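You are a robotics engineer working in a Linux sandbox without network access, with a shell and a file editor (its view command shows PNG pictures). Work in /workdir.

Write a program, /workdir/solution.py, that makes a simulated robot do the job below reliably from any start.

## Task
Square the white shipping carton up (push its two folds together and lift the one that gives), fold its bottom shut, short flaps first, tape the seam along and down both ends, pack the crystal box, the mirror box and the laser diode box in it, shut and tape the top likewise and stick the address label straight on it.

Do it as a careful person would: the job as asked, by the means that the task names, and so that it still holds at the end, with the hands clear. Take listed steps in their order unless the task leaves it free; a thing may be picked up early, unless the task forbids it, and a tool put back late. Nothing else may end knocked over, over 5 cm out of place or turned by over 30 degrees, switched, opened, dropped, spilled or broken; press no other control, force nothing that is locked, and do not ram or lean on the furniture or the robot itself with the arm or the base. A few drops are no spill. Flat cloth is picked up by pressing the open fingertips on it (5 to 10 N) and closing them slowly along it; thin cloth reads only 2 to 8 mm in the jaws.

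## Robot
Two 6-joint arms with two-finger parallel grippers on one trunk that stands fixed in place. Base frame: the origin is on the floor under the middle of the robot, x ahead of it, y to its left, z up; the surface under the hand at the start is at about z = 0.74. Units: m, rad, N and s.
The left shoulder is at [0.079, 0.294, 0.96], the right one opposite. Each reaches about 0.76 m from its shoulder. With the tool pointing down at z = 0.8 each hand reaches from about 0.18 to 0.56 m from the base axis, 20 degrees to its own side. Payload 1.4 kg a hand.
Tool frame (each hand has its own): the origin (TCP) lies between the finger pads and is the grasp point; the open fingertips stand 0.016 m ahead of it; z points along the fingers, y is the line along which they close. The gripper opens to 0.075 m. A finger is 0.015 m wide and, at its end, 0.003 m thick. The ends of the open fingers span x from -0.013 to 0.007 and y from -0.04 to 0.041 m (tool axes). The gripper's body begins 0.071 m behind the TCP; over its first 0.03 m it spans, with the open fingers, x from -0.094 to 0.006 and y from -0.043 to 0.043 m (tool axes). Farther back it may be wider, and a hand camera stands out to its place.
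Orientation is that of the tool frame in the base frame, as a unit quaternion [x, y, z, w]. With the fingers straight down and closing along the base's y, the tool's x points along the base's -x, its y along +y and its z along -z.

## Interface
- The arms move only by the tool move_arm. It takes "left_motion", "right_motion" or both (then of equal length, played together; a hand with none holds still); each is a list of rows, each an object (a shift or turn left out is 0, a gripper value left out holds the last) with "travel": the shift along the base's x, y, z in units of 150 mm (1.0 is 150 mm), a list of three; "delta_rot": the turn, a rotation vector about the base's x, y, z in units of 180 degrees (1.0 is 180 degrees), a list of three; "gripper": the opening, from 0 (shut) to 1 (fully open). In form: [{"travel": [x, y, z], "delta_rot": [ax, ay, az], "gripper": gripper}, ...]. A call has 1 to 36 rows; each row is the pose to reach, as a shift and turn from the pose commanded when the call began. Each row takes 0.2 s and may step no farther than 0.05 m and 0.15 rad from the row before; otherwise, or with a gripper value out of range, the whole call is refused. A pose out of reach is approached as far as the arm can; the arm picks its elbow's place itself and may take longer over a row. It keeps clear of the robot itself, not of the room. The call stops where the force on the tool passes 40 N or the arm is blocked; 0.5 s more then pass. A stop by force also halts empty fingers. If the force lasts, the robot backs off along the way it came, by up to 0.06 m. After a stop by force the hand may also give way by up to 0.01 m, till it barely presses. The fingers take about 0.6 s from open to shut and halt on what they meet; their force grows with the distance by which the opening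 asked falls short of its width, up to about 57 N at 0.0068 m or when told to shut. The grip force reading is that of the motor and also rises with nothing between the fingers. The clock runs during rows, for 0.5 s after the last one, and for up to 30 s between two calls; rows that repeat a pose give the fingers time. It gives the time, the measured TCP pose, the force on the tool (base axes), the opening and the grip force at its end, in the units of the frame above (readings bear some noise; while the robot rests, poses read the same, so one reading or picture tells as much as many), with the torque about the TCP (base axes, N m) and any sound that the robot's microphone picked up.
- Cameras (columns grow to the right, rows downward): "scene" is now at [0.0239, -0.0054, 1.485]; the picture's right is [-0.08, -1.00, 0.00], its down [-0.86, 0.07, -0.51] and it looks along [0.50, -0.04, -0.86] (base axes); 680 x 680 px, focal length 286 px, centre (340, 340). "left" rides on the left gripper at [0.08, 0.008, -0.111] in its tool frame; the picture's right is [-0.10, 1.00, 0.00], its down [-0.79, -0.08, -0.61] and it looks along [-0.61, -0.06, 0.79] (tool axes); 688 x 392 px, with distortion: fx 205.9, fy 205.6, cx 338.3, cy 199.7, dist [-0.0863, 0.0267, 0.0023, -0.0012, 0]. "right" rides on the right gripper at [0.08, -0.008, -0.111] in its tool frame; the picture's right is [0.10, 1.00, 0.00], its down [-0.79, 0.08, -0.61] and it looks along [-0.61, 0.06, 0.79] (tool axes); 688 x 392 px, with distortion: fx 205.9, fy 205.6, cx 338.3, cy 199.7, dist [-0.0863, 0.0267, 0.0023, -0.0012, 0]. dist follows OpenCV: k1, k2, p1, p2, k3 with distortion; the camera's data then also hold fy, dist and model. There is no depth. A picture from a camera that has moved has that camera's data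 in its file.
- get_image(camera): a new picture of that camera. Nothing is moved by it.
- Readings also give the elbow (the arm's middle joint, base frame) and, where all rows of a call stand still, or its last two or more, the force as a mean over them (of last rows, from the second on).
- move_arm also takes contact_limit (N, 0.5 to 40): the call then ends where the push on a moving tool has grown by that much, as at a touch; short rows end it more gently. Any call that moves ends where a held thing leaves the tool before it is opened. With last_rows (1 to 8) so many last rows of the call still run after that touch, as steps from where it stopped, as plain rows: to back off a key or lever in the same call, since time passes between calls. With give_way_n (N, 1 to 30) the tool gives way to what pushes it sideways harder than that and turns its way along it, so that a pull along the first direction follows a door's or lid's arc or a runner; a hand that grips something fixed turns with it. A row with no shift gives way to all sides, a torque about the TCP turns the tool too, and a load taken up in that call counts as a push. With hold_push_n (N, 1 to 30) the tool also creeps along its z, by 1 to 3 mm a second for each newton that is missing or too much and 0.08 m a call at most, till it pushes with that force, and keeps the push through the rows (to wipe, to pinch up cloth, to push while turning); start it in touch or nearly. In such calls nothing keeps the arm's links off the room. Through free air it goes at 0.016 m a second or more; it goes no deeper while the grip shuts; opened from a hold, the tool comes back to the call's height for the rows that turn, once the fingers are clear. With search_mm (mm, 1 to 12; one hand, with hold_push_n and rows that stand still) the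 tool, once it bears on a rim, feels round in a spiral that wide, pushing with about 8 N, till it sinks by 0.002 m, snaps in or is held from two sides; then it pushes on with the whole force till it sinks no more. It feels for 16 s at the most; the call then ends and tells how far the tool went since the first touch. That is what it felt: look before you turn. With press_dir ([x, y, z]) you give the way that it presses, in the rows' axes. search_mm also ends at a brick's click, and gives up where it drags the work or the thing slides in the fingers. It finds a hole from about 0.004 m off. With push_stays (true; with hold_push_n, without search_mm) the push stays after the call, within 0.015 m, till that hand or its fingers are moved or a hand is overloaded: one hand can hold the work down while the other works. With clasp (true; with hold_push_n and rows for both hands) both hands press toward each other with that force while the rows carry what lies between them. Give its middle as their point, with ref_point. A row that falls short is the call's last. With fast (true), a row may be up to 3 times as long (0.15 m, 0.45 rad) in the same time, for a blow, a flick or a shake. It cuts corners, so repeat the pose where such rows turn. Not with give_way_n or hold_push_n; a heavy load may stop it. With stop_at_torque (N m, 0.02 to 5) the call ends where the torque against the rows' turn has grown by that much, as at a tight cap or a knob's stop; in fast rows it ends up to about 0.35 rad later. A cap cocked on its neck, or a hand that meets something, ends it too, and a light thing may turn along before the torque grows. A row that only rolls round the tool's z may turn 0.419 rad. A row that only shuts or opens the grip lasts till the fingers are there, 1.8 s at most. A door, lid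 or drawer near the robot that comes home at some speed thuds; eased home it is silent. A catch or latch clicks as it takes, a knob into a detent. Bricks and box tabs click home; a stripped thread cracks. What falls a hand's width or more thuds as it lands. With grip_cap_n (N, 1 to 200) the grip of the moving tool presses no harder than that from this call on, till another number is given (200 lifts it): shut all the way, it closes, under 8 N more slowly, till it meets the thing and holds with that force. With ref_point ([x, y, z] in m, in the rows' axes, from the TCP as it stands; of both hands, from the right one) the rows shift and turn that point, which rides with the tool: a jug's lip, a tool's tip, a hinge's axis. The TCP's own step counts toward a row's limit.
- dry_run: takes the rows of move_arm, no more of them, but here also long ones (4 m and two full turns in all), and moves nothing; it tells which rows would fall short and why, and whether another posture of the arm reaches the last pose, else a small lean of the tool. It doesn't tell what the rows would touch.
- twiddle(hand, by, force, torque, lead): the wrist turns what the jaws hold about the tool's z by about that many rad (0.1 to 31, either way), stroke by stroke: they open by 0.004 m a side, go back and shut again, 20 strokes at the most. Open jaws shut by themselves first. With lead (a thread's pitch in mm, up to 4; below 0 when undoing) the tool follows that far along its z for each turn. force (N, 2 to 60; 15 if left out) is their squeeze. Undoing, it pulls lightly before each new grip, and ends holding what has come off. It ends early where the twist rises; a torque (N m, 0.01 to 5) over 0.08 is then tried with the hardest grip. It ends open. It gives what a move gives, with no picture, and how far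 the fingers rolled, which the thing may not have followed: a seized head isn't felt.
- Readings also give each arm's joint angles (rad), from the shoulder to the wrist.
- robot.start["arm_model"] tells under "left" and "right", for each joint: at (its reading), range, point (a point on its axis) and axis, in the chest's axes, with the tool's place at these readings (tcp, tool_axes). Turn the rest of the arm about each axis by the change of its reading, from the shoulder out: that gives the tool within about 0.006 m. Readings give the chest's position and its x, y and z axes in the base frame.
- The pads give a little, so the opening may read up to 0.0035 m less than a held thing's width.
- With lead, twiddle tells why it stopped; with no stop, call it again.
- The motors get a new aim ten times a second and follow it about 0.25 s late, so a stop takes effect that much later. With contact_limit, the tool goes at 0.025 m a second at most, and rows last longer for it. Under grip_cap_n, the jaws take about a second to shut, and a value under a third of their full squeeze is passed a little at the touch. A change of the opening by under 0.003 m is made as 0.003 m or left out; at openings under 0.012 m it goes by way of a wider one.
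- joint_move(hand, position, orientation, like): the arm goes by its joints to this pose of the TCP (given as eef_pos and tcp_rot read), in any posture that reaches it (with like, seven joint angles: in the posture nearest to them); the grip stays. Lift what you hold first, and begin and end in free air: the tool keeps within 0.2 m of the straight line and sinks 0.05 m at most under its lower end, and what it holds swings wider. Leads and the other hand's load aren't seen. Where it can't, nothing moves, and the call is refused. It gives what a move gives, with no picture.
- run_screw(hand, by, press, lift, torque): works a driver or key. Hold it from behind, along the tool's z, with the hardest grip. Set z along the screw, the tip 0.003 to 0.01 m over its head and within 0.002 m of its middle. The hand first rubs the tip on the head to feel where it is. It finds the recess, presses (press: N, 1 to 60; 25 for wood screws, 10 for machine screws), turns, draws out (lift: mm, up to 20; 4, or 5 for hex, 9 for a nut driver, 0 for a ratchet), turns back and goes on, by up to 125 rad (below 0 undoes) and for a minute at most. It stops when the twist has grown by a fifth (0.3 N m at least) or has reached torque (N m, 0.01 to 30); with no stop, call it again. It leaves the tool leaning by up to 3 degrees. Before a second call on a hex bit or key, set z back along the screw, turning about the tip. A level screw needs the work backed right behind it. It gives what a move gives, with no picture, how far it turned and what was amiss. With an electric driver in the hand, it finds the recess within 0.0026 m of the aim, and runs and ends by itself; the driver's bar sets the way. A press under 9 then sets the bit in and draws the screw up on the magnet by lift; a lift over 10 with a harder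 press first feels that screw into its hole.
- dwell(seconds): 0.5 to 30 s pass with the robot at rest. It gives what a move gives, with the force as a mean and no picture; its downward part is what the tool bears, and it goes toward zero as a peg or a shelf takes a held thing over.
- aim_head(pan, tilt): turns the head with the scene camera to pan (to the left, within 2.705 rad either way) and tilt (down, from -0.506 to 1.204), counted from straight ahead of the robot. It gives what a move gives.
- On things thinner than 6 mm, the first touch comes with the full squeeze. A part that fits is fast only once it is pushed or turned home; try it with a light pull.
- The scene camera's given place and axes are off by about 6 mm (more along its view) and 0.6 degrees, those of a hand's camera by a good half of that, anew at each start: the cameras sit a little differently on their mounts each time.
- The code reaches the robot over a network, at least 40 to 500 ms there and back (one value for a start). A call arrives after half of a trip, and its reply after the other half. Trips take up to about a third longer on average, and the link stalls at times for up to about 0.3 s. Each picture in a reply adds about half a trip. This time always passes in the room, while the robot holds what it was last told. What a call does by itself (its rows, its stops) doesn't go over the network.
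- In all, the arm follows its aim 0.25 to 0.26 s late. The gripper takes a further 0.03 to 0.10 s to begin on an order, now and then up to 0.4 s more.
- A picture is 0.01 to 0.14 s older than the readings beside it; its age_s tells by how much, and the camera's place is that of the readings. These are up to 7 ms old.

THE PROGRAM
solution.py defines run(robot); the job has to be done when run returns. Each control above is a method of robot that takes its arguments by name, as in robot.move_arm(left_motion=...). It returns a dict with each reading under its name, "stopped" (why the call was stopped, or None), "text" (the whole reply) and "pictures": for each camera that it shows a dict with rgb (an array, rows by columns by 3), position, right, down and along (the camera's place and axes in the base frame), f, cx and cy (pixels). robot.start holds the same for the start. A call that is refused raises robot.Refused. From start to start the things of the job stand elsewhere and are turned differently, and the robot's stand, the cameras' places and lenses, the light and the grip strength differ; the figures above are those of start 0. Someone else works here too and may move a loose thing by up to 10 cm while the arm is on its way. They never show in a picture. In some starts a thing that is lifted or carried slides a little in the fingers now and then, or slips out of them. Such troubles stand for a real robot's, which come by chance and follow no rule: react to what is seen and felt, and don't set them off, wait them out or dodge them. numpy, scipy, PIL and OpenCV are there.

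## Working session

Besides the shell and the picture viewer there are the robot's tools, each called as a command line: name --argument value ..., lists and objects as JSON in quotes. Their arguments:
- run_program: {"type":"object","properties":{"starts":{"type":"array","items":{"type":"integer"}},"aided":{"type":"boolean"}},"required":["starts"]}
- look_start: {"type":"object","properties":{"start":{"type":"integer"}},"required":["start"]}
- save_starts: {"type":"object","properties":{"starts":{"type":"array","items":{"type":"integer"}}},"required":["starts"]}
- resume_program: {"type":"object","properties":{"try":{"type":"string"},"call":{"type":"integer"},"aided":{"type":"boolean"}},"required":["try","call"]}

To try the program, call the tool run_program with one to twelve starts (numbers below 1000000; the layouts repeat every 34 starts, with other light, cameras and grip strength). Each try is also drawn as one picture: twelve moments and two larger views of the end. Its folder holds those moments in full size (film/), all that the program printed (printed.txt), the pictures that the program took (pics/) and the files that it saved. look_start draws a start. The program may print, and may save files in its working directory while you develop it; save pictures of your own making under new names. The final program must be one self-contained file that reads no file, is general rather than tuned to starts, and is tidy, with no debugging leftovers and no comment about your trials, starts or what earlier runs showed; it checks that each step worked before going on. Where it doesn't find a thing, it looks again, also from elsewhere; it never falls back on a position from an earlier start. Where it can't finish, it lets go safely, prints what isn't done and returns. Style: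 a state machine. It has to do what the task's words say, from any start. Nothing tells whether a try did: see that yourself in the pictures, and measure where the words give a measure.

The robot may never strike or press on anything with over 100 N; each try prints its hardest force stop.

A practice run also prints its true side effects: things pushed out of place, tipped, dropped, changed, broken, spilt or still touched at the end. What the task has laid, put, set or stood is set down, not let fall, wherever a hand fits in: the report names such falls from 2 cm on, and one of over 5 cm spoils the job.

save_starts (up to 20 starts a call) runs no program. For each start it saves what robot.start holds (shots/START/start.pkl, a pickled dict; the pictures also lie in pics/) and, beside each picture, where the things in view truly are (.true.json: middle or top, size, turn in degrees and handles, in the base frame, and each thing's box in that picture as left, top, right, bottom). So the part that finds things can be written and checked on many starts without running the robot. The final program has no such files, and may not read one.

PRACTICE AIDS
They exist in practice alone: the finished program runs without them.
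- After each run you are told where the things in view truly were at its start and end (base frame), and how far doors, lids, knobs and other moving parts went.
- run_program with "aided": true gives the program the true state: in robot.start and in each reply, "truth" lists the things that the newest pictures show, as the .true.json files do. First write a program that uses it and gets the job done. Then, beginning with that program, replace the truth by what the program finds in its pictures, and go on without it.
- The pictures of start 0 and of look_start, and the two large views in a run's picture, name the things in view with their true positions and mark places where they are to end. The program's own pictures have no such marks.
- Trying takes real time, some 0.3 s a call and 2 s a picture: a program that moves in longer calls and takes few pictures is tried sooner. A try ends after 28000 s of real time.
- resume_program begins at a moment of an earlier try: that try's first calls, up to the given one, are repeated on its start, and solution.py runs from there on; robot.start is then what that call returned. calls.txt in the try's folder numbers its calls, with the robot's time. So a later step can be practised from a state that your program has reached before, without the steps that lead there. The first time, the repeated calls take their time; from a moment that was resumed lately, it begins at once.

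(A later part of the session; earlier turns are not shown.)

```bash
cd /workdir; cat src/50_hands.py src/60_job.py
```

```text
# ---------------------------------------------------------------- handling

HOME = {'left': (np.array([.24, .31, 1.]), ori(0, 5)), 'right': (np.array([.22, -.48, 1.]), ori(-45, 5))}
LOOKOUTS = {hand: [(np.array([x, s * y - .1, z]), ori(s * yaw, pitch, s * roll)) for x, y, z, yaw, pitch, roll in (
    (.33, .3, .89, -45, 10, 0), (.35, .19, .9, -88, 45, 0), (.4, .12, .89, -40, 35, 60), (.33, .06, .92, 0, 5, 0),
    (.4, .12, .89, -40, 35, -70))] for hand, s in SIDE.items()}
SEARCH_POSES = {hand: [(np.array([x, s * y, .98]), ori(s * yaw, 0)) for x, y, yaw in poses] for hand, s, poses in (
    ('left', 1, ((.3, .25, 0), (.3, .15, -45))), ('right', -1, ((.3, .4, 0), (.2, .5, 70))))}


def raised(way, height, grip=None):
    return way[0] + height * Z, way[1], grip


def backed(way, distance, grip=None):
    return way[0] - distance * way[1][:, 2], way[1], grip


def leaning(hand, point, lean):
    """The turn that tips a hanging tool away from the hand's shoulder."""
    return rot(np.cross(point - shoulder(hand), Z), lean)


def moved(way, old, new):
    """The waypoint that stands to the new frame as this one does to the old."""
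    return (new(old.local(way[0])), new.R @ old.R.T @ way[1], *way[2:])


class Handling:
    """What the states of the job have in common: looking for things, taking them up and setting them down."""

    def __init__(self, robot):
        self.robot, self.arms = robot, Arms(robot)
        self.eyes = Eyes(robot, self.arms)

    def home(self, *hands):
        hands = hands or HANDS
        self.arms.move(.045, .14, by_joints=True, hold=1, **{h: [HOME[h]] for h in hands})
        self.arms.resync(*hands)

    def search(self, what, find, hand):
        """Looks for a thing with the scene camera, and then with the hand out of its way and with the hand's own."""
        found = find(self.eyes.look())
        for way in SEARCH_POSES[hand]:
            if found is None:
                self.arms.move(by_joints=True, hold=1, **{hand: [way]})
                found = find(self.eyes.look()) or find(self.eyes.look(hand))
                self.home(hand)
        if found is None:
            raise Failed(f'the {what} is not to be seen')
        return found

    def choose(self, hand, paths, solids):
        """The first of the paths that is easy to reach and clear of the solids, or else the nearest to that."""
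        return max(paths, key=lambda path: min(self.arms.margin(hand, path) / .1, clearance(path, solids) / .008, 1.))

    def take(self, hand, what, parts, frame, grasp, width, squeeze, hover=.085):
        """Grips a thing from above, after a last look at it from there. Gives its frame and the grasp."""
        arms = self.arms
        arms.move(by_joints=True, **{hand: [raised(grasp, hover + .05, OPEN)]})
        arms.move(hold=1, **{hand: [raised(grasp, hover)]})
        seen = refine(self.eyes.look(hand), parts, frame)
        if seen is None:
            raise Failed(f'the {what} is no longer where it was')
        grasp = moved(grasp, frame, seen)
        arms.move(.014, hold=1, **{hand: [raised(grasp, .04, min(width + .03, OPEN)), grasp]})
        arms.fingers(hand, 0., squeeze)
        self.check_hold(hand, what, width)
        return seen, grasp

    def check_hold(self, hand, what, width):
        if abs(self.arms.gap(hand) - width + .002) > .007:
            raise Failed(f'the {what} is not in the fingers')

    def let_go(self, hand, width, rise=.1):
        arms = self.arms
        arms.fingers(hand, min(width + .022, OPEN), 200)
        arms.shift(.025, **{hand: [.04 * Z, rise * Z]})


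# ---------------------------------------------------------------- the job

BOX_SQUEEZE = 13.
HANDLE_WIDTH, HANDLE_GRASP = .022, np.array([.006, 0, .025])
RETRIES = 0
LEFT_TIP = np.array([0, OPEN / 2, .016])
RIM = {'bottom': .175, 'top': .103}


def on_fold(tube, opening, x, inward, above):
    """A point near the fold that rises as the lying tube opens."""
    return tube(x, -LONG - .15 * cos(opening) + inward, .15 * sin(opening) + above)


def on_top(tube, opening, inward):
    """The left fingertip of the open right hand on the lying tube's top."""
    R = tube.R @ rot(X, np.interp(opening, (90, 110), (22, 6))) @ ori(0, 8)
    return at(on_fold(tube, opening, -.01, inward, .005), R, OPEN, LEFT_TIP)


def on_flap(outward, angle, r, off=0.):
    """The point r from the hinge of the flap on that side, bent in by the angle, and off its outer face."""
    return outward * (abs(outward) @ [WIDE - .0015, LONG, 0] - r * sin(angle) + off * cos(angle)) + Z * (r * cos(angle) + off * sin(angle))


def over(rim, hand, point, tilt, grip=0., lean=0.):
    """The fingertips at a point of the carton, with the hand tilted toward its own end of the seam."""
    return at(rim(point), rim.R @ rot(Y, -lean) @ ori(-90 * SIDE[hand], tilt), grip, [.003, 0, .016])


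class Job(Handling):
    """The states of the job. Each looks, acts, checks its work and names the state that comes next."""

    def __init__(self, robot):
        super().__init__(robot)
        self.spot = Frame(.4, -.075, 0)
        self.carton = self.gun = self.gun_home = self.label = None
        self.boxes, self.end, self.strips = {}, 'bottom', 0

    # ------------------------------------------------------------ getting ready

    def survey(self):
        self.robot.aim_head(pan=-.2, tilt=1.1)
        self.home()
        self.eyes.true_scene()
        flat = self.search('flat carton', find_flat, 'right')
        self.gun = self.gun_home = self.search('tape gun', find_gun, 'right')
        self.label = self.search('address label', find_label, 'left')
        self.boxes = {name: self.find_box(name) for name in BOXES}
        things = [(FLAT[0], flat), (GUN[1], self.gun), (FEEDER[0], self.label)]
        things += [(box_parts(name)[0], box) for name, box in self.boxes.items()]
        for hand in HANDS:
            self.eyes.true_hand(hand, LOOKOUTS[hand], [Part(f(part.corners), part.inside, part.outside) for part, f in things])
            self.home(hand)
        if self.search('flat carton', find_flat, 'right').off(flat) > .004:
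            raise Failed('the carton was moved while the hands were trued on it')
        return self.make_room

    def find_box(self, name):
        return self.search(name, lambda view: find_box(view, name, self.gun), 'left')

    def take_box(self, name, pitch):
        """Grips a box across its width, with the left hand tipped along it by about pitch."""
        length, width, height = BOXES[name][1]
        box = self.boxes[name] = self.find_box(name)
        grasps = [(box(0, 0, height - .013), leaning('left', box.p, lean) @ ori(box.yaw + angle, pitch))
                  for lean in (0, 6, 12, 18, 24) for angle in range(0, 360, 90 if length == width else 180)]
        solids = [(self.label, FEEDER_SHAPE)] + [(f, box_parts(n)[0].corners) for n, f in self.boxes.items() if n != name]
        grasp = self.choose('left', [[g, raised(g, .06)] for g in grasps], solids)[0]
        return self.take('left', name, box_parts(name), box, grasp, width, BOX_SQUEEZE)

    def make_room(self):
        """Sets aside, one by one, the boxes that stand where the carton will be worked on."""
        name = next((n for n, box in self.boxes.items() if self.spot.local(box.p)[1] < .19), None)
        if name is None:
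            return self.turn_gun
        free = free_table(self.eyes.look(), [self.boxes[name](box_parts(name)[0].corners)])
        places = self.spot(np.array([[x, y, 0] for x in np.arange(-.2, .13, .01) for y in np.arange(.215, .45, .01)]))
        reach = np.linalg.norm((places - shoulder('left'))[:, :2], axis=1)
        score = np.minimum(free(places), .075) - .05 * abs(reach - .33) - np.maximum(abs(reach - .33) - .1, 0)
        place, width = places[score.argmax()], BOXES[name][1][1]
        if free(place)[0] < .04:
            raise Failed(f'there is no free place for the {name}')
        box, grasp = self.take_box(name, 8)
        target = Frame(*place[:2], box.yaw + heading(place - shoulder('left')) - heading(grasp[1][:, 1]) + 90)
        down, lift = moved(grasp, box, target), .055 if clearance(
            [(box.p + t * (place - box.p) + .07 * Z, grasp[1]) for t in np.linspace(0, 1, 6)], [(self.label, FEEDER_SHAPE)]) > .03 else .095
        self.arms.move(.025, left=[raised(grasp, lift)])
        self.arms.move(.025, by_joints=True, left=[raised(down, lift)])
        self.arms.move(.012, hold=1, left=[raised(down, -.002)])
        self.let_go('left', width)
        self.home('left')
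        self.boxes[name] = self.find_box(name)
        return self.make_room

    def take_gun(self, backward):
        """Grips the gun's handle with the hand camera toward its tail, or toward its head for taping."""
        gun = self.gun = self.search('tape gun', find_gun, 'right')
        grasps = [(gun(HANDLE_GRASP), ori(gun.yaw + 180 * backward, pitch)) for pitch in ((0,) if backward else (15, 8, 0, 24))]
        grasp = self.arms.easiest('right', [[g, raised(g, .08)] for g in grasps])[0]
        self.gun, grasp = self.take('right', 'tape gun', GUN, gun, grasp, HANDLE_WIDTH, 200)
        return grasp

    def lay_gun(self, grasp, target):
        """Carries the gun, just gripped where it lay, to a place on the table."""
        arms, down = self.arms, moved(grasp, self.gun, target)
        weight = lambda way, frame: {'right': sag('right', *way[:2], [(frame(.12, .01, .03), 4 * Z)])}
        arms.move(.015, lead=weight(grasp, self.gun), right=[raised(grasp, .045)])
        arms.move(.02, .09, by_joints=True, lead=weight(down, target), right=[raised(down, .045)])
        self.check_hold('right', 'tape gun', HANDLE_WIDTH)
        arms.move(.008, hold=1, right=[down])
        self.let_go('right', HANDLE_WIDTH)
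        self.home('right')
        self.gun = self.search('tape gun', find_gun, 'right')

    def turn_gun(self):
        """Lays the gun clear of the carton, turned so that the hand can take it the way it is held for taping."""
        free = free_table(self.eyes.look(), [self.gun(GUN_SHAPE), self.search('flat carton', find_flat, 'right')(FLAT[0].corners)])
        places = [Frame(*self.spot(x, y)[:2], self.spot.yaw + angle) for angle in (-110, -120, -100, -130)
                  for y in (-.39, -.38, -.4, -.37, -.36, -.35) for x in (0, .02, -.02, .04, .06, -.04)]
        target = max(places, key=lambda f: min(free(f(.13, .029))[0] / .065, free(f.p)[0] / .03, 1.))
        self.lay_gun(self.take_gun(False), target)
        if self.gun.off(target) > .04 or abs(wrap(self.gun.yaw - target.yaw)) > 15:
            raise Failed('the tape gun does not lie where it was put')
        return self.slide_flat

    def slide_flat(self):
        """Slides the flat carton under two fingertips to the spot, square to it."""
        arms, flat = self.arms, self.search('flat carton', find_flat, 'right')
        target = Frame(*self.spot(.015, -FLAT_SHIFT + .005)[:2], self.spot.yaw)
        angle = wrap(target.yaw - flat.yaw)
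        if flat.off(target) < .018 and abs(angle) < 6:
            return self.square_up
        angle = 0 if abs(angle) > 35 and flat.off(target) > .04 else np.clip(angle, -55, 55)
        paths = {}
        for hand, s in SIDE.items():
            tips = [flat.p + t * (target.p - flat.p) + rot(Z, self.spot.yaw + (t - .5) * angle) @ [0, s * .095, .009 - .003 * s]
                    for t in np.linspace(0, 1, 6)]
            paths[hand] = arms.easiest(hand, [[raised(at(tips[0], R), .08, 0.)] + [at(tip, R) for tip in tips]
                                              for R in (ori(-35 * s, pitch) for pitch in (15, 25, 35, 45))])
        arms.move(by_joints=True, **{h: path[:1] for h, path in paths.items()})
        arms.move(.025, **{h: [raised(path[1], .015)] for h, path in paths.items()})
        arms.move(.008, lead={h: arms.lead_for(h, path[3], -4 * Z) for h, path in paths.items()},
                  **{h: path[1:2] for h, path in paths.items()})
        arms.track(9., 2, .01, **{h: [raised(way, arms.pose(h)[0][2] - way[0][2]) for way in path[1:]] for h, path in paths.items()})
        arms.shift(.02, left=[.02 * Z, .08 * Z], right=[.02 * Z, .08 * Z])
        self.home()
        return self.slide_flat

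    # ------------------------------------------------------------ setting the carton up

    def find_tube(self):
        return self.search('opened carton', lambda view: find_tube(view, self.spot, self.end == 'top'), 'right')

    def find_carton(self, flaps):
        """The standing carton's frame at the height of its upper hinges."""
        self.carton = self.search('carton', lambda view: find_carton(view, self.carton, RIM[self.end], flaps), 'right')
        return self.carton.raised(RIM[self.end])

    def square_up(self):
        """Pushes the folds together and lifts the right one, which gives; then swings one finger over the tube's top."""
        arms = self.arms
        flat = self.search('flat carton', find_flat, 'right')
        tube = Frame(*flat(0, FLAT_SHIFT)[:2], flat.yaw)

        def stop(y, z):
            return at(tube(-.005, LONG + y, z), tube.R @ rot(X, -40) @ ori(), 0.)

        def lift(opening, inward, above, x=-.035, tilt=0, swing=-90):
            R = tube.R @ rot(Z, swing) @ rot(X, tilt) @ ori(0, np.interp(opening, (20, 60), (12, 0)))
            return at(on_fold(tube, opening, x, inward, above), R, OPEN, [.007, -OPEN / 2, .016])

        arms.move(by_joints=True, left=[stop(.025, .1)], right=[lift(0, -.02, .12)])
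        arms.move(.018, hold=1, left=[stop(.022, -.004)], right=[lift(0, -.018, -.003)])
        arms.move(.005, left=[stop(-.005, -.004)], right=[lift(0, .015, -.003)])
        for force, opening in ((6, 12), (17.5, 12), (7, 18)):
            ways = {'left': stop(0, -.004), 'right': lift(opening, 0, -.003)}
            arms.move(.01, hold=1, lead={h: arms.lead_for(h, way, tube.R @ [0, -SIDE[h] * force, 0]) for h, way in ways.items()},
                      **{h: [way] for h, way in ways.items()})
        arms.move(.008, left=[stop(-.005, -.004)], right=[lift(35, .018, -.009)])
        if (arms.goal['right'][0] - arms.pose('right')[0]) @ tube.R[:, 1] > .03:
            arms.move(.01, left=[stop(0, 0), stop(.03, .02)], right=[lift(0, .01, 0), lift(0, -.02, 0)])
            raise Failed('the fold did not give')
        arms.move(.01, left=[stop(-.003, -.003)], right=[lift(a, .015, -.002 - a * .0002) for a in (50, 70, 85)])
        arms.move(.015, .1, right=[lift(85, .015, -.016, -.015, 27)] + [lift(87, .015, -.016, -.015, 27, a) for a in (-60, -30, 0)])
        self.press_top(tube, 88, .07)
        arms.shift(.02, left=[[0, .03, .02], [0, .12, .14]])
        self.overfold(tube, .07)
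        return self.check_square

    def press_top(self, tube, opening, inward):
        way = on_top(tube, opening, inward)
        self.arms.move(.005, hold=1, lead={'right': self.arms.lead_for('right', way, tube.R @ [0, 2, -8], LEFT_TIP)}, right=[way])

    def overfold(self, tube, inward):
        """Drags the tube's top past square and holds it there for a while, since it springs back."""
        arms = self.arms
        lead = arms.lead_for('right', on_top(tube, 110, inward), tube.R @ [0, 3, -8], LEFT_TIP)
        arms.move(.008, lead={'right': lead}, right=[on_top(tube, a, inward) for a in (100, 110, 120, 130, 136)])
        arms.rest(8)
        arms.move(.01, right=[raised(on_top(tube, a, inward), z) for a, z in ((130, .004), (120, .008), (110, .012), (102, .03))])
        arms.shift(right=[tube.R @ [-.03, -.1, .04]])
        self.home()

    def check_square(self):
        tube, opening = self.find_tube()
        if opening > 85:
            return self.stand_up
        self.arms.move(by_joints=True, right=[raised(on_top(tube, opening, .05), .06, OPEN)])
        self.arms.move(.015, right=[raised(on_top(tube, opening, .05), .005)])
        self.press_top(tube, opening, .05)
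        self.overfold(tube, .05)
        return self.check_square

    def stand_up(self):
        """Pinches the upper long flap on the near side and draws the lying carton up onto its far end."""
        arms, (tube, _) = self.arms, self.find_tube()
        rim = RIM[self.end]
        hinge = tube(-WALL, 0, 2 * WIDE - .002)
        lifts = [(-.06, .055, 40), (-.02, .11, 15), (.045, .088, 14), (.066, .06, 12), (.066, .12, 22)]

        def path(lean):
            hold = lambda yaw, pitch: ori(yaw, pitch, -90) @ rot(Y, lean)
            return [(hinge + tube.R @ shift, hold(tube.yaw, 60), .06) for shift in ([-.11, -.06, .11], [-.105, 0, .03], [-.06, 0, .005], [-.045, 0, .026])] + [
                (self.spot(x, 0, rim + z), hold(self.spot.yaw, pitch)) for x, z, pitch in lifts]

        ways = arms.easiest('right', [path(lean) for lean in (-20, -30, -10)])
        arms.move(by_joints=True, right=ways[:1])
        arms.move(.02, right=ways[1:3])
        arms.move(.008, hold=3, squeeze=200, right=[(*ways[3][:2], 0.)])
        arms.move(.015, .06, right=ways[4:6])
        arms.move(.01, .06, right=ways[6:7])
        arms.move(.006, .06, right=ways[7:8])
        arms.fingers('right', .04)
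        arms.move(.02, right=ways[8:])
        self.home('right')
        self.carton = self.spot
        self.find_carton('up')
        return self.fold_short_flaps

    def fold_short_flaps(self):
        """Creases each short flap while the other hand backs the carton up."""
        arms = self.arms
        for hand in ('right', 'left'):
            rim, other = self.find_carton('up'), OTHER[hand]

            def tip(angle, off=0.):
                return over(rim, hand, on_flap(SIDE[hand] * Y, angle, .058, off), 30)

            def back(gap, z=-.015):
                return at(rim(0, SIDE[other] * (LONG + gap), z), rim.R @ ori(-90 * SIDE[other], 45), .06, [-.01, 0, .016])

            arms.move(by_joints=True, **{hand: [tip(0, .05)], other: [back(.05, .04)]})
            arms.move(.02, **{hand: [tip(0, .02)], other: [back(.02)]})
            arms.track(**{hand: [tip(a) for a in range(0, 91, 15)], other: [back(.002)]})
            arms.shift(.02, **{hand: [.06 * Z, rim.R @ [0, .1 * SIDE[hand], .08]], other: [rim.R @ [0, .03 * SIDE[other], 0], rim.R @ [0, .05 * SIDE[other], .07]]})
            self.home()
        return self.tuck_long_flaps

    def tuck_long_flaps(self):
        """Bends the long flaps in over the short ones, which the edge of the right hand holds down meanwhile."""
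        arms, rim = self.arms, self.find_carton('up')

        def keel(y, z):
            return at(rim(-.03, y, z), rim.R @ ori(96, 47, 180), 0., [-.0535, 0, -.0275])

        arms.move(by_joints=True, left=[over(rim, 'left', (0, .11, .09), 35)], right=[(rim(-.04, -.16, .125), rim.R @ ori(75, 45), 0.)])
        arms.move(right=[(rim(-.04, -.1, .125), rim.R @ ori(80, 47, 90)), keel(-.05, .11)])
        arms.track(left=[over(rim, 'left', (0, .07, z), 35) for z in (.04, .01, -.01)],
                   right=[keel(-.03, z) for z in (.08, .06, .04, .02)])
        arms.track(right=[keel(-.02, .005), keel(0, .003), keel(0, -.003)])
        arms.move(left=[over(rim, 'left', (0, .1, .05), 35), over(rim, 'left', (0, .15, .06), 50)])
        for side, tilt in ((1, 65), (-1, 80)):
            def pinch(angle, grip, y=.072, r=.045):
                return over(rim, 'left', on_flap(side * X, angle, r) + y * Y, tilt, grip, side * angle)

            arms.move(left=[pinch(0, .05, .15, .058)])
            arms.track(left=[pinch(0, .05, .12, .053), pinch(0, .05)], again=1)
            arms.fingers('left', 0., 20)
            arms.track(left=[pinch(a, 0.) for a in (12, 24, 36, 48, 58, 66)])
            if side > 0:
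                arms.shift(.02, right=[rim.R @ [-.005, -.03, .05], rim.R @ [-.005, -.12, .1]])
            arms.track(left=[pinch(a, 0.) for a in (52, 42, 38)])
            arms.fingers('left', .03)
            arms.move(.015, left=[pinch(38, .03, .15, .058)])
        self.home()
        return self.press_long_flaps

    def press_long_flaps(self):
        """Holds both long flaps flat for a while, so that they stay near shut."""
        arms, rim = self.arms, self.find_carton('loose')

        def tip(hand, angle, off=0.):
            return over(rim, hand, on_flap(SIDE[hand] * X, angle, .058, off + .004) + .025 * SIDE[hand] * Y, 45)

        arms.move(by_joints=True, **{h: [over(rim, h, (.06 * s, .1 * s, .11), 45)] for h, s in SIDE.items()})
        arms.move(**{h: [tip(h, 25, .025)] for h in HANDS})
        arms.track(**{h: [tip(h, a) for a in (25, 45, 60, 72, 84, 92, 94)] for h in HANDS})
        arms.rest(10)
        arms.shift(.02, **{h: [rim.R @ [.02 * s, .01 * s, .06], rim.R @ [.02 * s, .1 * s, .1]] for h, s in SIDE.items()})
        self.home()
        self.find_carton('loose')
        return None

    # ------------------------------------------------------------ the machine

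    def recover(self):
        """Lets go and withdraws, so that a state can begin anew."""
        for hand in HANDS:
            self.arms.slacken(hand)
            self.arms.fingers(hand, min(self.arms.gap(hand) + .02, OPEN), 200)
            self.arms.shift(**{hand: [.08 * Z]})
            self.home(hand)

    def run(self):
        state, entries, failures = self.survey, {}, {}
        while state:
            key = state.__name__, self.end
            entries[key] = entries.get(key, 0) + 1
            try:
                if entries[key] > 8:
                    return print(f'Not done: {key[0]} does not get there.')
                state = state()
            except (Failed, self.robot.Refused) as trouble:
                print(f'{key[0]}: {trouble}')
                failures[key] = failures.get(key, 0) + 1
                self.recover()
                if failures[key] > RETRIES:
                    return print(f'Not done: {key[0]} and all that follows it.')
        print('Done.')


def run(robot):
    Job(robot).run()
```

```bash
cd /workdir; cat src/30_view.py src/40_things.py
```

```text
# ---------------------------------------------------------------- seeing

def ramp(value, low, high):
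    return np.clip((value - low) / (high - low), 0, 1)


def sample(image, uv):
    flat = np.asarray(uv, np.float32).reshape(-1, np.shape(uv)[-2], 2)
    out = cv2.remap(image, flat[..., 0], flat[..., 1], cv2.INTER_LINEAR, borderMode=cv2.BORDER_CONSTANT)
    return out.reshape(np.shape(uv)[:-1] + image.shape[2:])


def block(x, y, z):
    """The corners of a box with the given ranges; a single number is a half width."""
    x, y = ((-v, v) if np.isscalar(v) else v for v in (x, y))
    return np.array([[a, b, c] for a in x for b in y for c in z], float)


def disc(x, y, radius, heights):
    return np.array([[x + radius * cos(a), y + radius * sin(a), z] for a in range(0, 360, 20) for z in heights])


class Part:
    """A convex part of a thing, told by the colours inside and outside its outline.

    Where the outline runs inside the hull of `hidden`, something may cover it, and it isn't used.
    """

    def __init__(self, corners, inside, outside, hidden=None):
        self.corners, self.inside, self.outside, self.hidden = corners, inside, outside, hidden


def camera_pose(shot, mount):
    """The place and axes of a camera that is shifted and turned by mount from where it is said to be."""
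    R = Rotation.from_matrix(np.column_stack([shot[k] for k in ('right', 'down', 'along')])).as_matrix()
    return np.array(shot['position']) + R @ mount[:3], R @ turn(mount[3:])


class View:
    """A picture with its camera."""

    def __init__(self, shot, p, R):
        self.shot, self.rgb, self.p, self.R = shot, np.asarray(shot['rgb'], np.float32), p, R
        self.focal = np.array([shot['f'], shot.get('fy', shot['f'])], float)
        self.centre = np.array([shot['cx'], shot['cy']], float) - .5
        self.dist = np.array(shot.get('dist', np.zeros(5)), float)
        self.colours = {}

    def as_from(self, p, R):
        """Moves points so that they show in this view as they would from another place and axes."""
        return lambda points: self.p + (points - p) @ R @ self.R.T

    def px(self, points):
        c = (np.asarray(points) - self.p) @ self.R
        xy = c[..., :2] / np.maximum(c[..., 2:], 1e-3)
        if self.dist.any():
            k1, k2, p1, p2, k3 = self.dist
            x, y = xy[..., 0], xy[..., 1]
            r2 = x * x + y * y
            k = 1 + r2 * (k1 + r2 * (k2 + r2 * k3))
            xy = np.stack([x * k + 2 * p1 * x * y + p2 * (r2 + 2 * x * x), y * k + p1 * (r2 + 2 * y * y) + 2 * p2 * x * y], -1)
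        return xy * self.focal + self.centre

    def ground(self, uv, z):
        """The points at height z that are seen at these pixels."""
        K = np.array([[self.focal[0], 0, self.centre[0]], [0, self.focal[1], self.centre[1]], [0, 0, 1]])
        xy = cv2.undistortPoints(np.asarray(uv, float).reshape(-1, 1, 2), K, self.dist).reshape(-1, 2)
        rays = np.column_stack([xy, np.ones(len(xy))]) @ self.R.T
        return self.p + rays * ((z - self.p[2]) / rays[:, 2:])

    def sort_colours(self, white, wood):
        """Makes a map from 0 to 1 for each colour that matters, given how the card and the table look."""
        r, g, b = np.moveaxis((self.rgb + 4) / (white + 4), 2, 0)
        wr, wg, wb = (wood + 4) / (white + 4)
        pale = np.log(b / r / (wb / wr)) / np.log(wr / wb)
        tint = np.log(g / r) - (1 - np.clip(pale, -1, 1)) * np.log(wg / wr)
        neutral = ramp(pale, .35, .65) * ramp(pale, 1.6, 1.35) * ramp(abs(tint), .25, .15)
        self.colours = {
            'white': neutral * ramp(g, .42, .54),
            'dark': ramp(pale, .4, .65) * ramp(np.maximum(np.maximum(r, g), b), .5, .38) * ramp(abs(tint), .35, .2),
            'wood': ramp(pale, .6, .35) * ramp(abs(tint), .3, .2) * ramp(r / wr, .3, .45),
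            'bare': ramp(abs(pale), .3, .2) * ramp(abs(tint), .12, .07) * ramp(r / wr, .55, .68),
            'tape': ramp(pale, .2, -.15) * ramp(g / r, .35, .45) * ramp(r, .25, .35),
            'red': ramp(g / r, .56, .42) * ramp(b / g, .5, .7) * ramp(r, .15, .25),
            'green': ramp(g / np.maximum(r, b), 1.15, 1.4),
            'blue': ramp(b / np.maximum(r, g), 1.2, 1.5) * ramp(b, .2, .3),
            'any': np.ones_like(r)}
        self.colours = {k: v.astype(np.float32) for k, v in self.colours.items()}
        return self

    def map(self, colour):
        return 1 - self.colours[colour[4:]] if colour.startswith('not ') else self.colours[colour]

    def share(self, colour, points):
        """How much of the points, given in the base frame, shows this colour."""
        return float(sample(self.map(colour), self.px(points)).mean())

    def outline(self, part, place, spacing=4.):
        """Points on the part's outline, in its own frame, and the outward directions in the picture."""
        if ((place(part.corners) - self.p) @ self.R[:, 2]).min() < .01:
            return np.zeros((0, 3)), np.zeros((0, 2))
        uv = self.px(place(part.corners))
        hull = cv2.convexHull(uv.astype(np.float32), returnPoints=False)[:, 0]
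        ends = np.roll(hull, -1)
        along = np.concatenate([[0], np.cumsum(np.linalg.norm(uv[ends] - uv[hull], axis=1))])
        stations = np.linspace(0, along[-1], int(np.clip(along[-1] / spacing, 24, 140)), endpoint=False) + .3
        edge = np.searchsorted(along, stations) - 1
        t = ((stations - along[edge]) / np.diff(along)[edge])[:, None]
        a, b = part.corners[hull[edge]], part.corners[ends[edge]]
        points = a + t * (b - a)
        here = self.px(place(points))
        normals = (self.px(place(points + .01 * (b - a))) - here)[:, ::-1] * [1, -1]
        normals /= np.linalg.norm(normals, axis=1)[:, None]
        normals *= np.sign(((here - uv.mean(0)) * normals).sum(1))[:, None]
        free = ((here > 0) & (here < self.rgb.shape[1::-1])).all(1)
        if part.hidden is not None:
            cover = cv2.convexHull(self.px(place(part.hidden)).astype(np.float32))
            free &= [cv2.pointPolygonTest(cover, tuple(map(float, q)), False) < 0 for q in here + 1.5 * normals]
        return points[free], normals[free]

    def edges(self, part, uv, normals, reach):
        """For each outline point, the part's edge within reach along the normal, and whether there is one."""
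        steps = np.arange(-reach - 2.5, reach + 2.51, .5)
        lines = uv[:, None] + steps[None, :, None] * normals[:, None]
        across = normals[:, None, ::-1] * [1, -1]
        rgb = sum(sample(self.rgb, lines + k * across) for k in (-1, 0, 1)) / 3
        strength = np.linalg.norm(rgb[:, 7:-3] - rgb[:, 3:-7], axis=2)
        if self.colours:
            inside, outside = sample(self.map(part.inside), lines), sample(self.map(part.outside), lines)
            fitting = np.maximum(inside[:, :-10], inside[:, 2:-8]) * np.maximum(outside[:, 10:], outside[:, 8:-2])
        else:
            fitting = np.ones_like(strength)
        steps, best = steps[5:-5], (strength * fitting).argmax(1)
        peak = np.take_along_axis(strength, best[:, None], 1)
        weight = np.maximum(strength - .6 * peak, 0) * (abs(steps - steps[best][:, None]) < 1.6)
        offset = (weight * steps).sum(1) / (weight.sum(1) + 1e-9)
        found = (peak[:, 0] > 12) & (fitting[np.arange(len(best)), best] > .4) & (abs(offset) < reach - .4)
        return uv + offset[:, None] * normals, found

    def locate(self, parts, near, radius, turns, step=.008, gap=3.):
        """Finds a thing that stands within radius of a place, turned by one of the angles from it.

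        Gives its frame and the share of its outline that was found.
        """
        grid = np.arange(-radius, radius + 1e-9, step)
        shifts = np.array([[x, y, 0] for x in grid for y in grid if np.hypot(x, y) <= radius + step])
        soft = {k: cv2.blur(self.map(k), (3, 3)) for part in parts for k in (part.inside, part.outside)}
        candidates = []
        for angle in turns:
            frame, score = Frame(*near.p[:2], near.yaw + angle), np.zeros(len(shifts))
            for part in parts:
                points, normals = self.outline(part, frame, 9.)
                if len(points):
                    uv = self.px(frame(points) + shifts[:, None])
                    score += (sample(soft[part.inside], uv - gap * normals) * sample(soft[part.outside], uv + gap * normals)).sum(1)
            candidates.append((score.max(), frame.pose + shifts[score.argmax()]))
        candidates.sort(key=lambda c: -c[0])
        pose, share = max((fit([(self, parts, lambda v: Frame(*v))], guess, [.03, .03, 15]) for _, guess in candidates[:3]),
                          key=lambda fitted: fitted[1])
        return Frame(*pose), share

    def patches(self, colour, z, least_area):
        """The middles, at height z, of the patches of a colour that lie within the arms' range, largest first."""
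        count, _, stats, middles = cv2.connectedComponentsWithStats((self.colours[colour] > .5).astype(np.uint8))
        found = []
        for size, middle in zip(stats[1:, cv2.CC_STAT_AREA], middles[1:]):
            point = self.ground(middle, z)[0]
            area = size * ((point - self.p) @ self.R[:, 2]) ** 2 / self.focal.prod()
            if area > least_area and min(np.linalg.norm((point - shoulder(h))[:2]) for h in HANDS) < .75:
                found.append((area, point))
        return sorted(found, key=lambda patch: -patch[0])



def fit(cases, guess, spread, reaches=(6, 4, 2.5)):
    """Refines the numbers for which, in each case (view, parts, place), place(numbers) lays the parts on their edges.

    Gives the numbers and the share of the outlines that was found.
    """
    values, spread, share = np.array(guess, float), np.array(spread, float), 0.
    for reach in reaches:
        seen, total = [], 0
        for view, parts, place in cases:
            marked, placed = [np.zeros((0, 7))], place(values)
            for part in parts:
                points, normals = view.outline(part, placed)
                if len(points):
                    marks, found = view.edges(part, view.px(placed(points)), normals, reach)
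                    marked.append(np.column_stack([points, normals, marks])[found])
                total += len(points)
            seen.append(np.concatenate(marked))
        if sum(map(len, seen)) < 6:
            return values, 0.

        def misses(v):
            return np.concatenate([((view.px(place(v)(s[:, :3])) - s[:, 5:]) * s[:, 3:5]).sum(1)
                                   for (view, _, place), s in zip(cases, seen)])

        def costs(v):
            miss = misses(v) * 6 / reach
            return np.append(np.sign(miss) * np.sqrt(np.log1p(miss ** 2)), (v - guess) / spread)

        values = least_squares(costs, values, x_scale=spread, max_nfev=20).x
        share = np.sum(abs(misses(values)) < 1.2) / total
    return values, share

# ---------------------------------------------------------------- the things

PLATFORM = block((-.0705, .1555), .4047, (.893,))
LONG, WIDE, WALL, FLAP = .1115, .078, .051, .075
BOXES = {'mirror box': ('red', (.05, .05, .035)), 'laser diode box': ('blue', (.065, .045, .03)),
         'crystal box': ('green', (.085, .04, .035))}
FLAT_HALF, FLAT_SHIFT = np.array([.1268, .1833]), .0745
FLAT = [Part(block(*FLAT_HALF, (.0075,)) - block(0, FLAT_HALF[1], (0,))[:, 1:2] * .016 * Z, 'white', 'wood')]
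FINGERS = [np.array([[.005, -.001, .016], [.005, .0025, .016], [-.035, 0, -.02], [.006, .0095, -.02]]) * [1, side, 1]
           + side * OPEN / 2 * Y for side in (1, -1)]
HAND_SHAPE = np.array([[x, side * y, z] for side in (1, -1) for x, y, z in (
    (.007, .041, .016), (-.013, .041, .016), (.006, .05, -.02), (-.045, .04, -.02), (.006, .064, -.055),
    (-.07, .042, -.045), (-.094, .043, -.071), (-.094, 0, -.071), (.095, .02, -.1))])
GUN_SHAPE = block((-.06, .25), (-.045, .085), (0, .058))
FEEDER_SHAPE = block((-.06, .085), .06, (0, .076))
GUN = [Part(block((-.058, .07), (-.008, .012), (.013, .041)), 'red', 'not red'),
       Part(disc(.13, .029, .039, (.05,)), 'red', 'not red')]
LABEL_HALF, LABEL_HEIGHT = np.array([.057, .038]), .075
FEEDER = [Part(block((-.06, .055), LABEL_HALF[1], (LABEL_HEIGHT,)), 'white', 'not white'),
          Part(block((-.025, .083), .059, (0, .071)), 'dark', 'wood', block(*LABEL_HALF + .007, (LABEL_HEIGHT,)))]


def box_parts(name):
    colour, (length, width, height) = BOXES[name]
    return [Part(block(length / 2, width / 2, (0, height)), colour, 'not ' + colour)]


def lying_parts(bottom_shut):
    """The carton on a long wall, with its bottom toward -x."""
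    return [Part(block((-WALL - (.003 if bottom_shut else FLAP), WALL + FLAP), LONG, (.002, 2 * WIDE - .002)), 'white', 'wood')]


def standing_parts(rim, flaps):
    """The carton with its upper hinges at height rim; its upper flaps are 'up', 'shut' or 'loose'."""
    body, whole = block(WIDE, LONG, (0, rim)), block(WIDE, LONG, (0, rim + FLAP))
    return [Part(whole if flaps == 'up' else body, 'white', 'wood', whole if flaps == 'loose' else None)]


def carry(p, R, old, new):
    """Where a pose gets to that rides with a tool from its old pose to a new one."""
    return new[0] + new[1] @ old[1].T @ (p - old[0]), new[1] @ old[1].T @ R


class Eyes:
    """Takes pictures. The scene camera is trued on the robot's own platform, and the hands on what that camera sees."""

    def __init__(self, robot, arms):
        self.robot, self.arms, self.white, self.wood = robot, arms, None, None
        self.mount = {camera: np.zeros(6) for camera in ('scene', *HANDS)}

    def look(self, camera='scene'):
        shot = self.robot.get_image(camera=camera)['pictures'][camera]
        p, R = camera_pose(shot, self.mount[camera])
        if camera in HANDS:
            p, R = carry(p, R, self.arms.reading(camera), self.arms.pose(camera))
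        view = View(shot, p, R)
        return view if self.white is None else view.sort_colours(self.white, self.wood)

    def true_hand(self, hand, lookouts, landmarks):
        """Finds the arm's error and its camera's mount from how the landmarks and the fingers look from several poses."""
        cases = []
        for way in lookouts:
            self.arms.move(by_joints=True, hold=1, **{hand: [(*way, OPEN)]})
            view, (p, R) = self.look(hand), self.arms.reading(hand)

            def room(v, view=view, said=(p, R), q=joints(hand, p, R)):
                place, axes = tool_pose(hand, q + v[:6])
                return view.as_from(*carry(*camera_pose(view.shot, v[9:]), said, (place + v[6:9], axes)))

            cases += [(view, landmarks, room), (view, [Part(p + finger @ R.T, 'dark', 'not dark') for finger in FINGERS],
                                                lambda v, view=view: view.as_from(*camera_pose(view.shot, v[9:])))]
        values, share = fit(cases, np.zeros(15), np.repeat([.015, .07, .015, .004, .005], 3), (30, 18, 12, 8, 5, 3, 2.5))
        if share < .22:
            raise Failed(f"the {hand} hand's pictures don't agree with the scene camera's")
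        self.arms.error[hand], self.mount[hand] = values[:9], values[9:]
        self.arms.slacken(hand)

    def true_scene(self):
        """Finds the scene camera's mount and learns the colours of the card and the table; gives the picture it took."""
        self.white = None
        view = self.look()
        mount, share = fit([(view, [Part(PLATFORM, 'any', 'any')], lambda v: view.as_from(*camera_pose(view.shot, v)))],
                           np.zeros(6), [.006, .006, .012, .01, .01, .01], (12, 6, 3, 2.5))
        if share > .45:
            self.mount['scene'], view = mount, View(view.shot, *camera_pose(view.shot, mount))
        spots = np.array([[x, y, TABLE] for x in np.arange(.3, .58, .01) for y in np.arange(-.45, .3, .01)])
        rgb = sample(view.rgb, view.px(spots))
        r, g, b = rgb.T + 1
        wood = rgb[(b < .6 * r) & (g > .55 * r) & (g < .88 * r)]
        white = rgb[(b > .66 * r) & (b < 1.1 * r) & (g > np.median(wood[:, 1]))] if len(wood) else []
        if min(len(wood), len(white)) < 20:
            raise Failed('the table with the carton is not in view')
        self.white, self.wood = np.median(white, axis=0), np.median(wood, axis=0)
        return view.sort_colours(self.white, self.wood)


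def find_flat(view):
    """The flat carton's middle, its x across the flaps and its y toward the upper layer's short panel."""
    found = [view.locate(FLAT, Frame(*point[:2], 0), .06, range(0, 180, 6), .012, 4.)
             for _, point in view.patches('white', TABLE, .02)[:4]]
    if not found or max(share for _, share in found) < .6:
        found.append(view.locate(FLAT, Frame(.42, -.15, 0), .25, range(0, 180, 6), .012, 4.))
    frame, share = max(found, key=lambda f: f[1])
    if share < .35:
        return None
    slit = []
    for side in (1, -1):
        strip = [[x, side * y, .01] for y in np.arange(.018, .052, .002) for x in np.r_[-.115:-.06:.006, .06:.115:.006]]
        grey = sample(view.rgb, view.px(frame(strip)))[:, 1].reshape(17, -1).mean(1)
        slit.append(np.median(grey) - grey.min())
    guess = [*frame.p[:2], wrap(frame.yaw + (0 if slit[0] > slit[1] else 180))]
    return Frame(*fit([(view, FLAT, lambda v: Frame(*v))], guess, [.03, .03, 15], (3, 2.5))[0])


def find_tube(view, near, bottom_shut=False):
    """The carton lying on a long wall: the middle of that wall, and the angle to which the end walls are raised."""
    def place(v):
        return lambda points: Frame(*v[:3])(points + points[:, 2:] * [0, -cos(v[3]), sin(v[3]) - 1])

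    parts = lying_parts(bottom_shut)
    start, _ = view.locate(parts, near, .11, range(-24, 25, 6), .01, 4.)
    values, share = max((fit([(view, parts, place)], [*start.pose + [0, .1 * cos(a), 0], a], [.03, .03, 15, 20], (9, 6, 4, 2.5))
                         for a in (70, 88)), key=lambda fitted: fitted[1])
    return (Frame(*values[:3]), values[3]) if share > .4 else None


def find_carton(view, near, rim, flaps):
    """The middle of the standing carton."""
    frame, share = view.locate(standing_parts(rim, flaps), near, .11, range(-24, 25, 6), .008, 3.)
    return frame if share > .3 else None


def find_box(view, name, gun):
    colour, (length, width, height) = BOXES[name]
    found = [view.locate(box_parts(name), Frame(*point[:2], 0), .03, range(0, 180, 10), .004, 1.5)
             for area, point in view.patches(colour, TABLE + .7 * height, 2e-4)
             if area < 2 * length * width and np.linalg.norm(gun.local(point) * [.45, 1, 0] - [.025, .01, 0]) > .06][:5]
    frame, share = max(found, key=lambda f: f[1], default=(None, 0))
    return frame if share > .5 else None


def find_gun(view):
    """The middle of the tape gun's handle, with x toward its head."""
    found = [view.locate(GUN, Frame(*point[:2], 0), .05, range(0, 360, 8), .007, 2.)
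             for _, point in view.patches('red', TABLE + .04, .0012)[:3]]
    frame, share = max(found, key=lambda f: f[1], default=(None, 0))
    return frame if share > .45 else None


def find_label(view):
    """The label on its feeder, with x from its free end into the feeder."""
    found = [view.locate(FEEDER, Frame(*point[:2], 0), .03, range(0, 360, 8), .005, 2.)
             for area, point in view.patches('white', TABLE + LABEL_HEIGHT, .002) if area < .015][:5]
    frame, share = max(found, key=lambda f: f[1], default=(None, 0))
    return frame if share > .45 else None



def refine(view, parts, frame, least=.35):
    """The frame of a thing that is expected at about this one, or None if it isn't there."""
    pose, share = fit([(view, parts, lambda v: Frame(*v))], frame.pose, [.015, .015, 8], (14, 8, 4, 2.5))
    return Frame(*pose) if share > least and Frame(*pose).off(frame) < .025 else None


def free_table(view, movable):
    """Gives a function that tells how far points are from the table's edges and from whatever stands on it.

    What lies within the movable sets of corners counts as bare table.
    """
    shades = np.log(cv2.GaussianBlur(view.rgb, (0, 0), 1.2) + 8)
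    even = np.linalg.norm(cv2.morphologyEx(shades, cv2.MORPH_GRADIENT, np.ones((3, 3))), axis=2) < .15
    _, labels = cv2.connectedComponents((even & (view.colours['bare'] > .4)).astype(np.uint8), connectivity=4)
    grid = np.stack(np.meshgrid(np.arange(-.4, 1., .005), np.arange(-1., .8, .005), [TABLE], indexing='ij'), -1)[:, :, 0]
    pixels = np.clip(view.px(grid).round().astype(int), 0, np.array(labels.shape[::-1]) - 1)
    near = labels[pixels[130:220, 100:260, 1], pixels[130:220, 100:260, 0]]
    bare = (labels == np.bincount(near[near > 0]).argmax()).astype(np.uint8)
    table = cv2.fillConvexPoly(np.zeros_like(bare), cv2.convexHull(cv2.findNonZero(bare)), 1)
    for corners in movable:
        hull = cv2.convexHull(view.px(corners).astype(np.int32))
        cv2.polylines(cv2.fillConvexPoly(bare, hull, 1), [hull], True, 1, 18)
    bare = cv2.morphologyEx(bare, cv2.MORPH_CLOSE, np.ones((5, 5))) & table
    distance = .005 * cv2.distanceTransform(bare[pixels[..., 1], pixels[..., 0]], cv2.DIST_L2, 5)
    return lambda points: sample(distance, ((np.reshape(points, (-1, 3)) - grid[0, 0]) / .005)[:, 1::-1])


def clearance(path, solids):
    """How far the open hand stays from solids, each a frame and its corners, at the waypoints of a path."""
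    points = np.concatenate([p + HAND_SHAPE @ R.T for p, R, *_ in path])
    return min((np.maximum(corners.min(0) - frame.local(points), frame.local(points) - corners.max(0)).max(1).min()
                for frame, corners in solids), default=1.)
```

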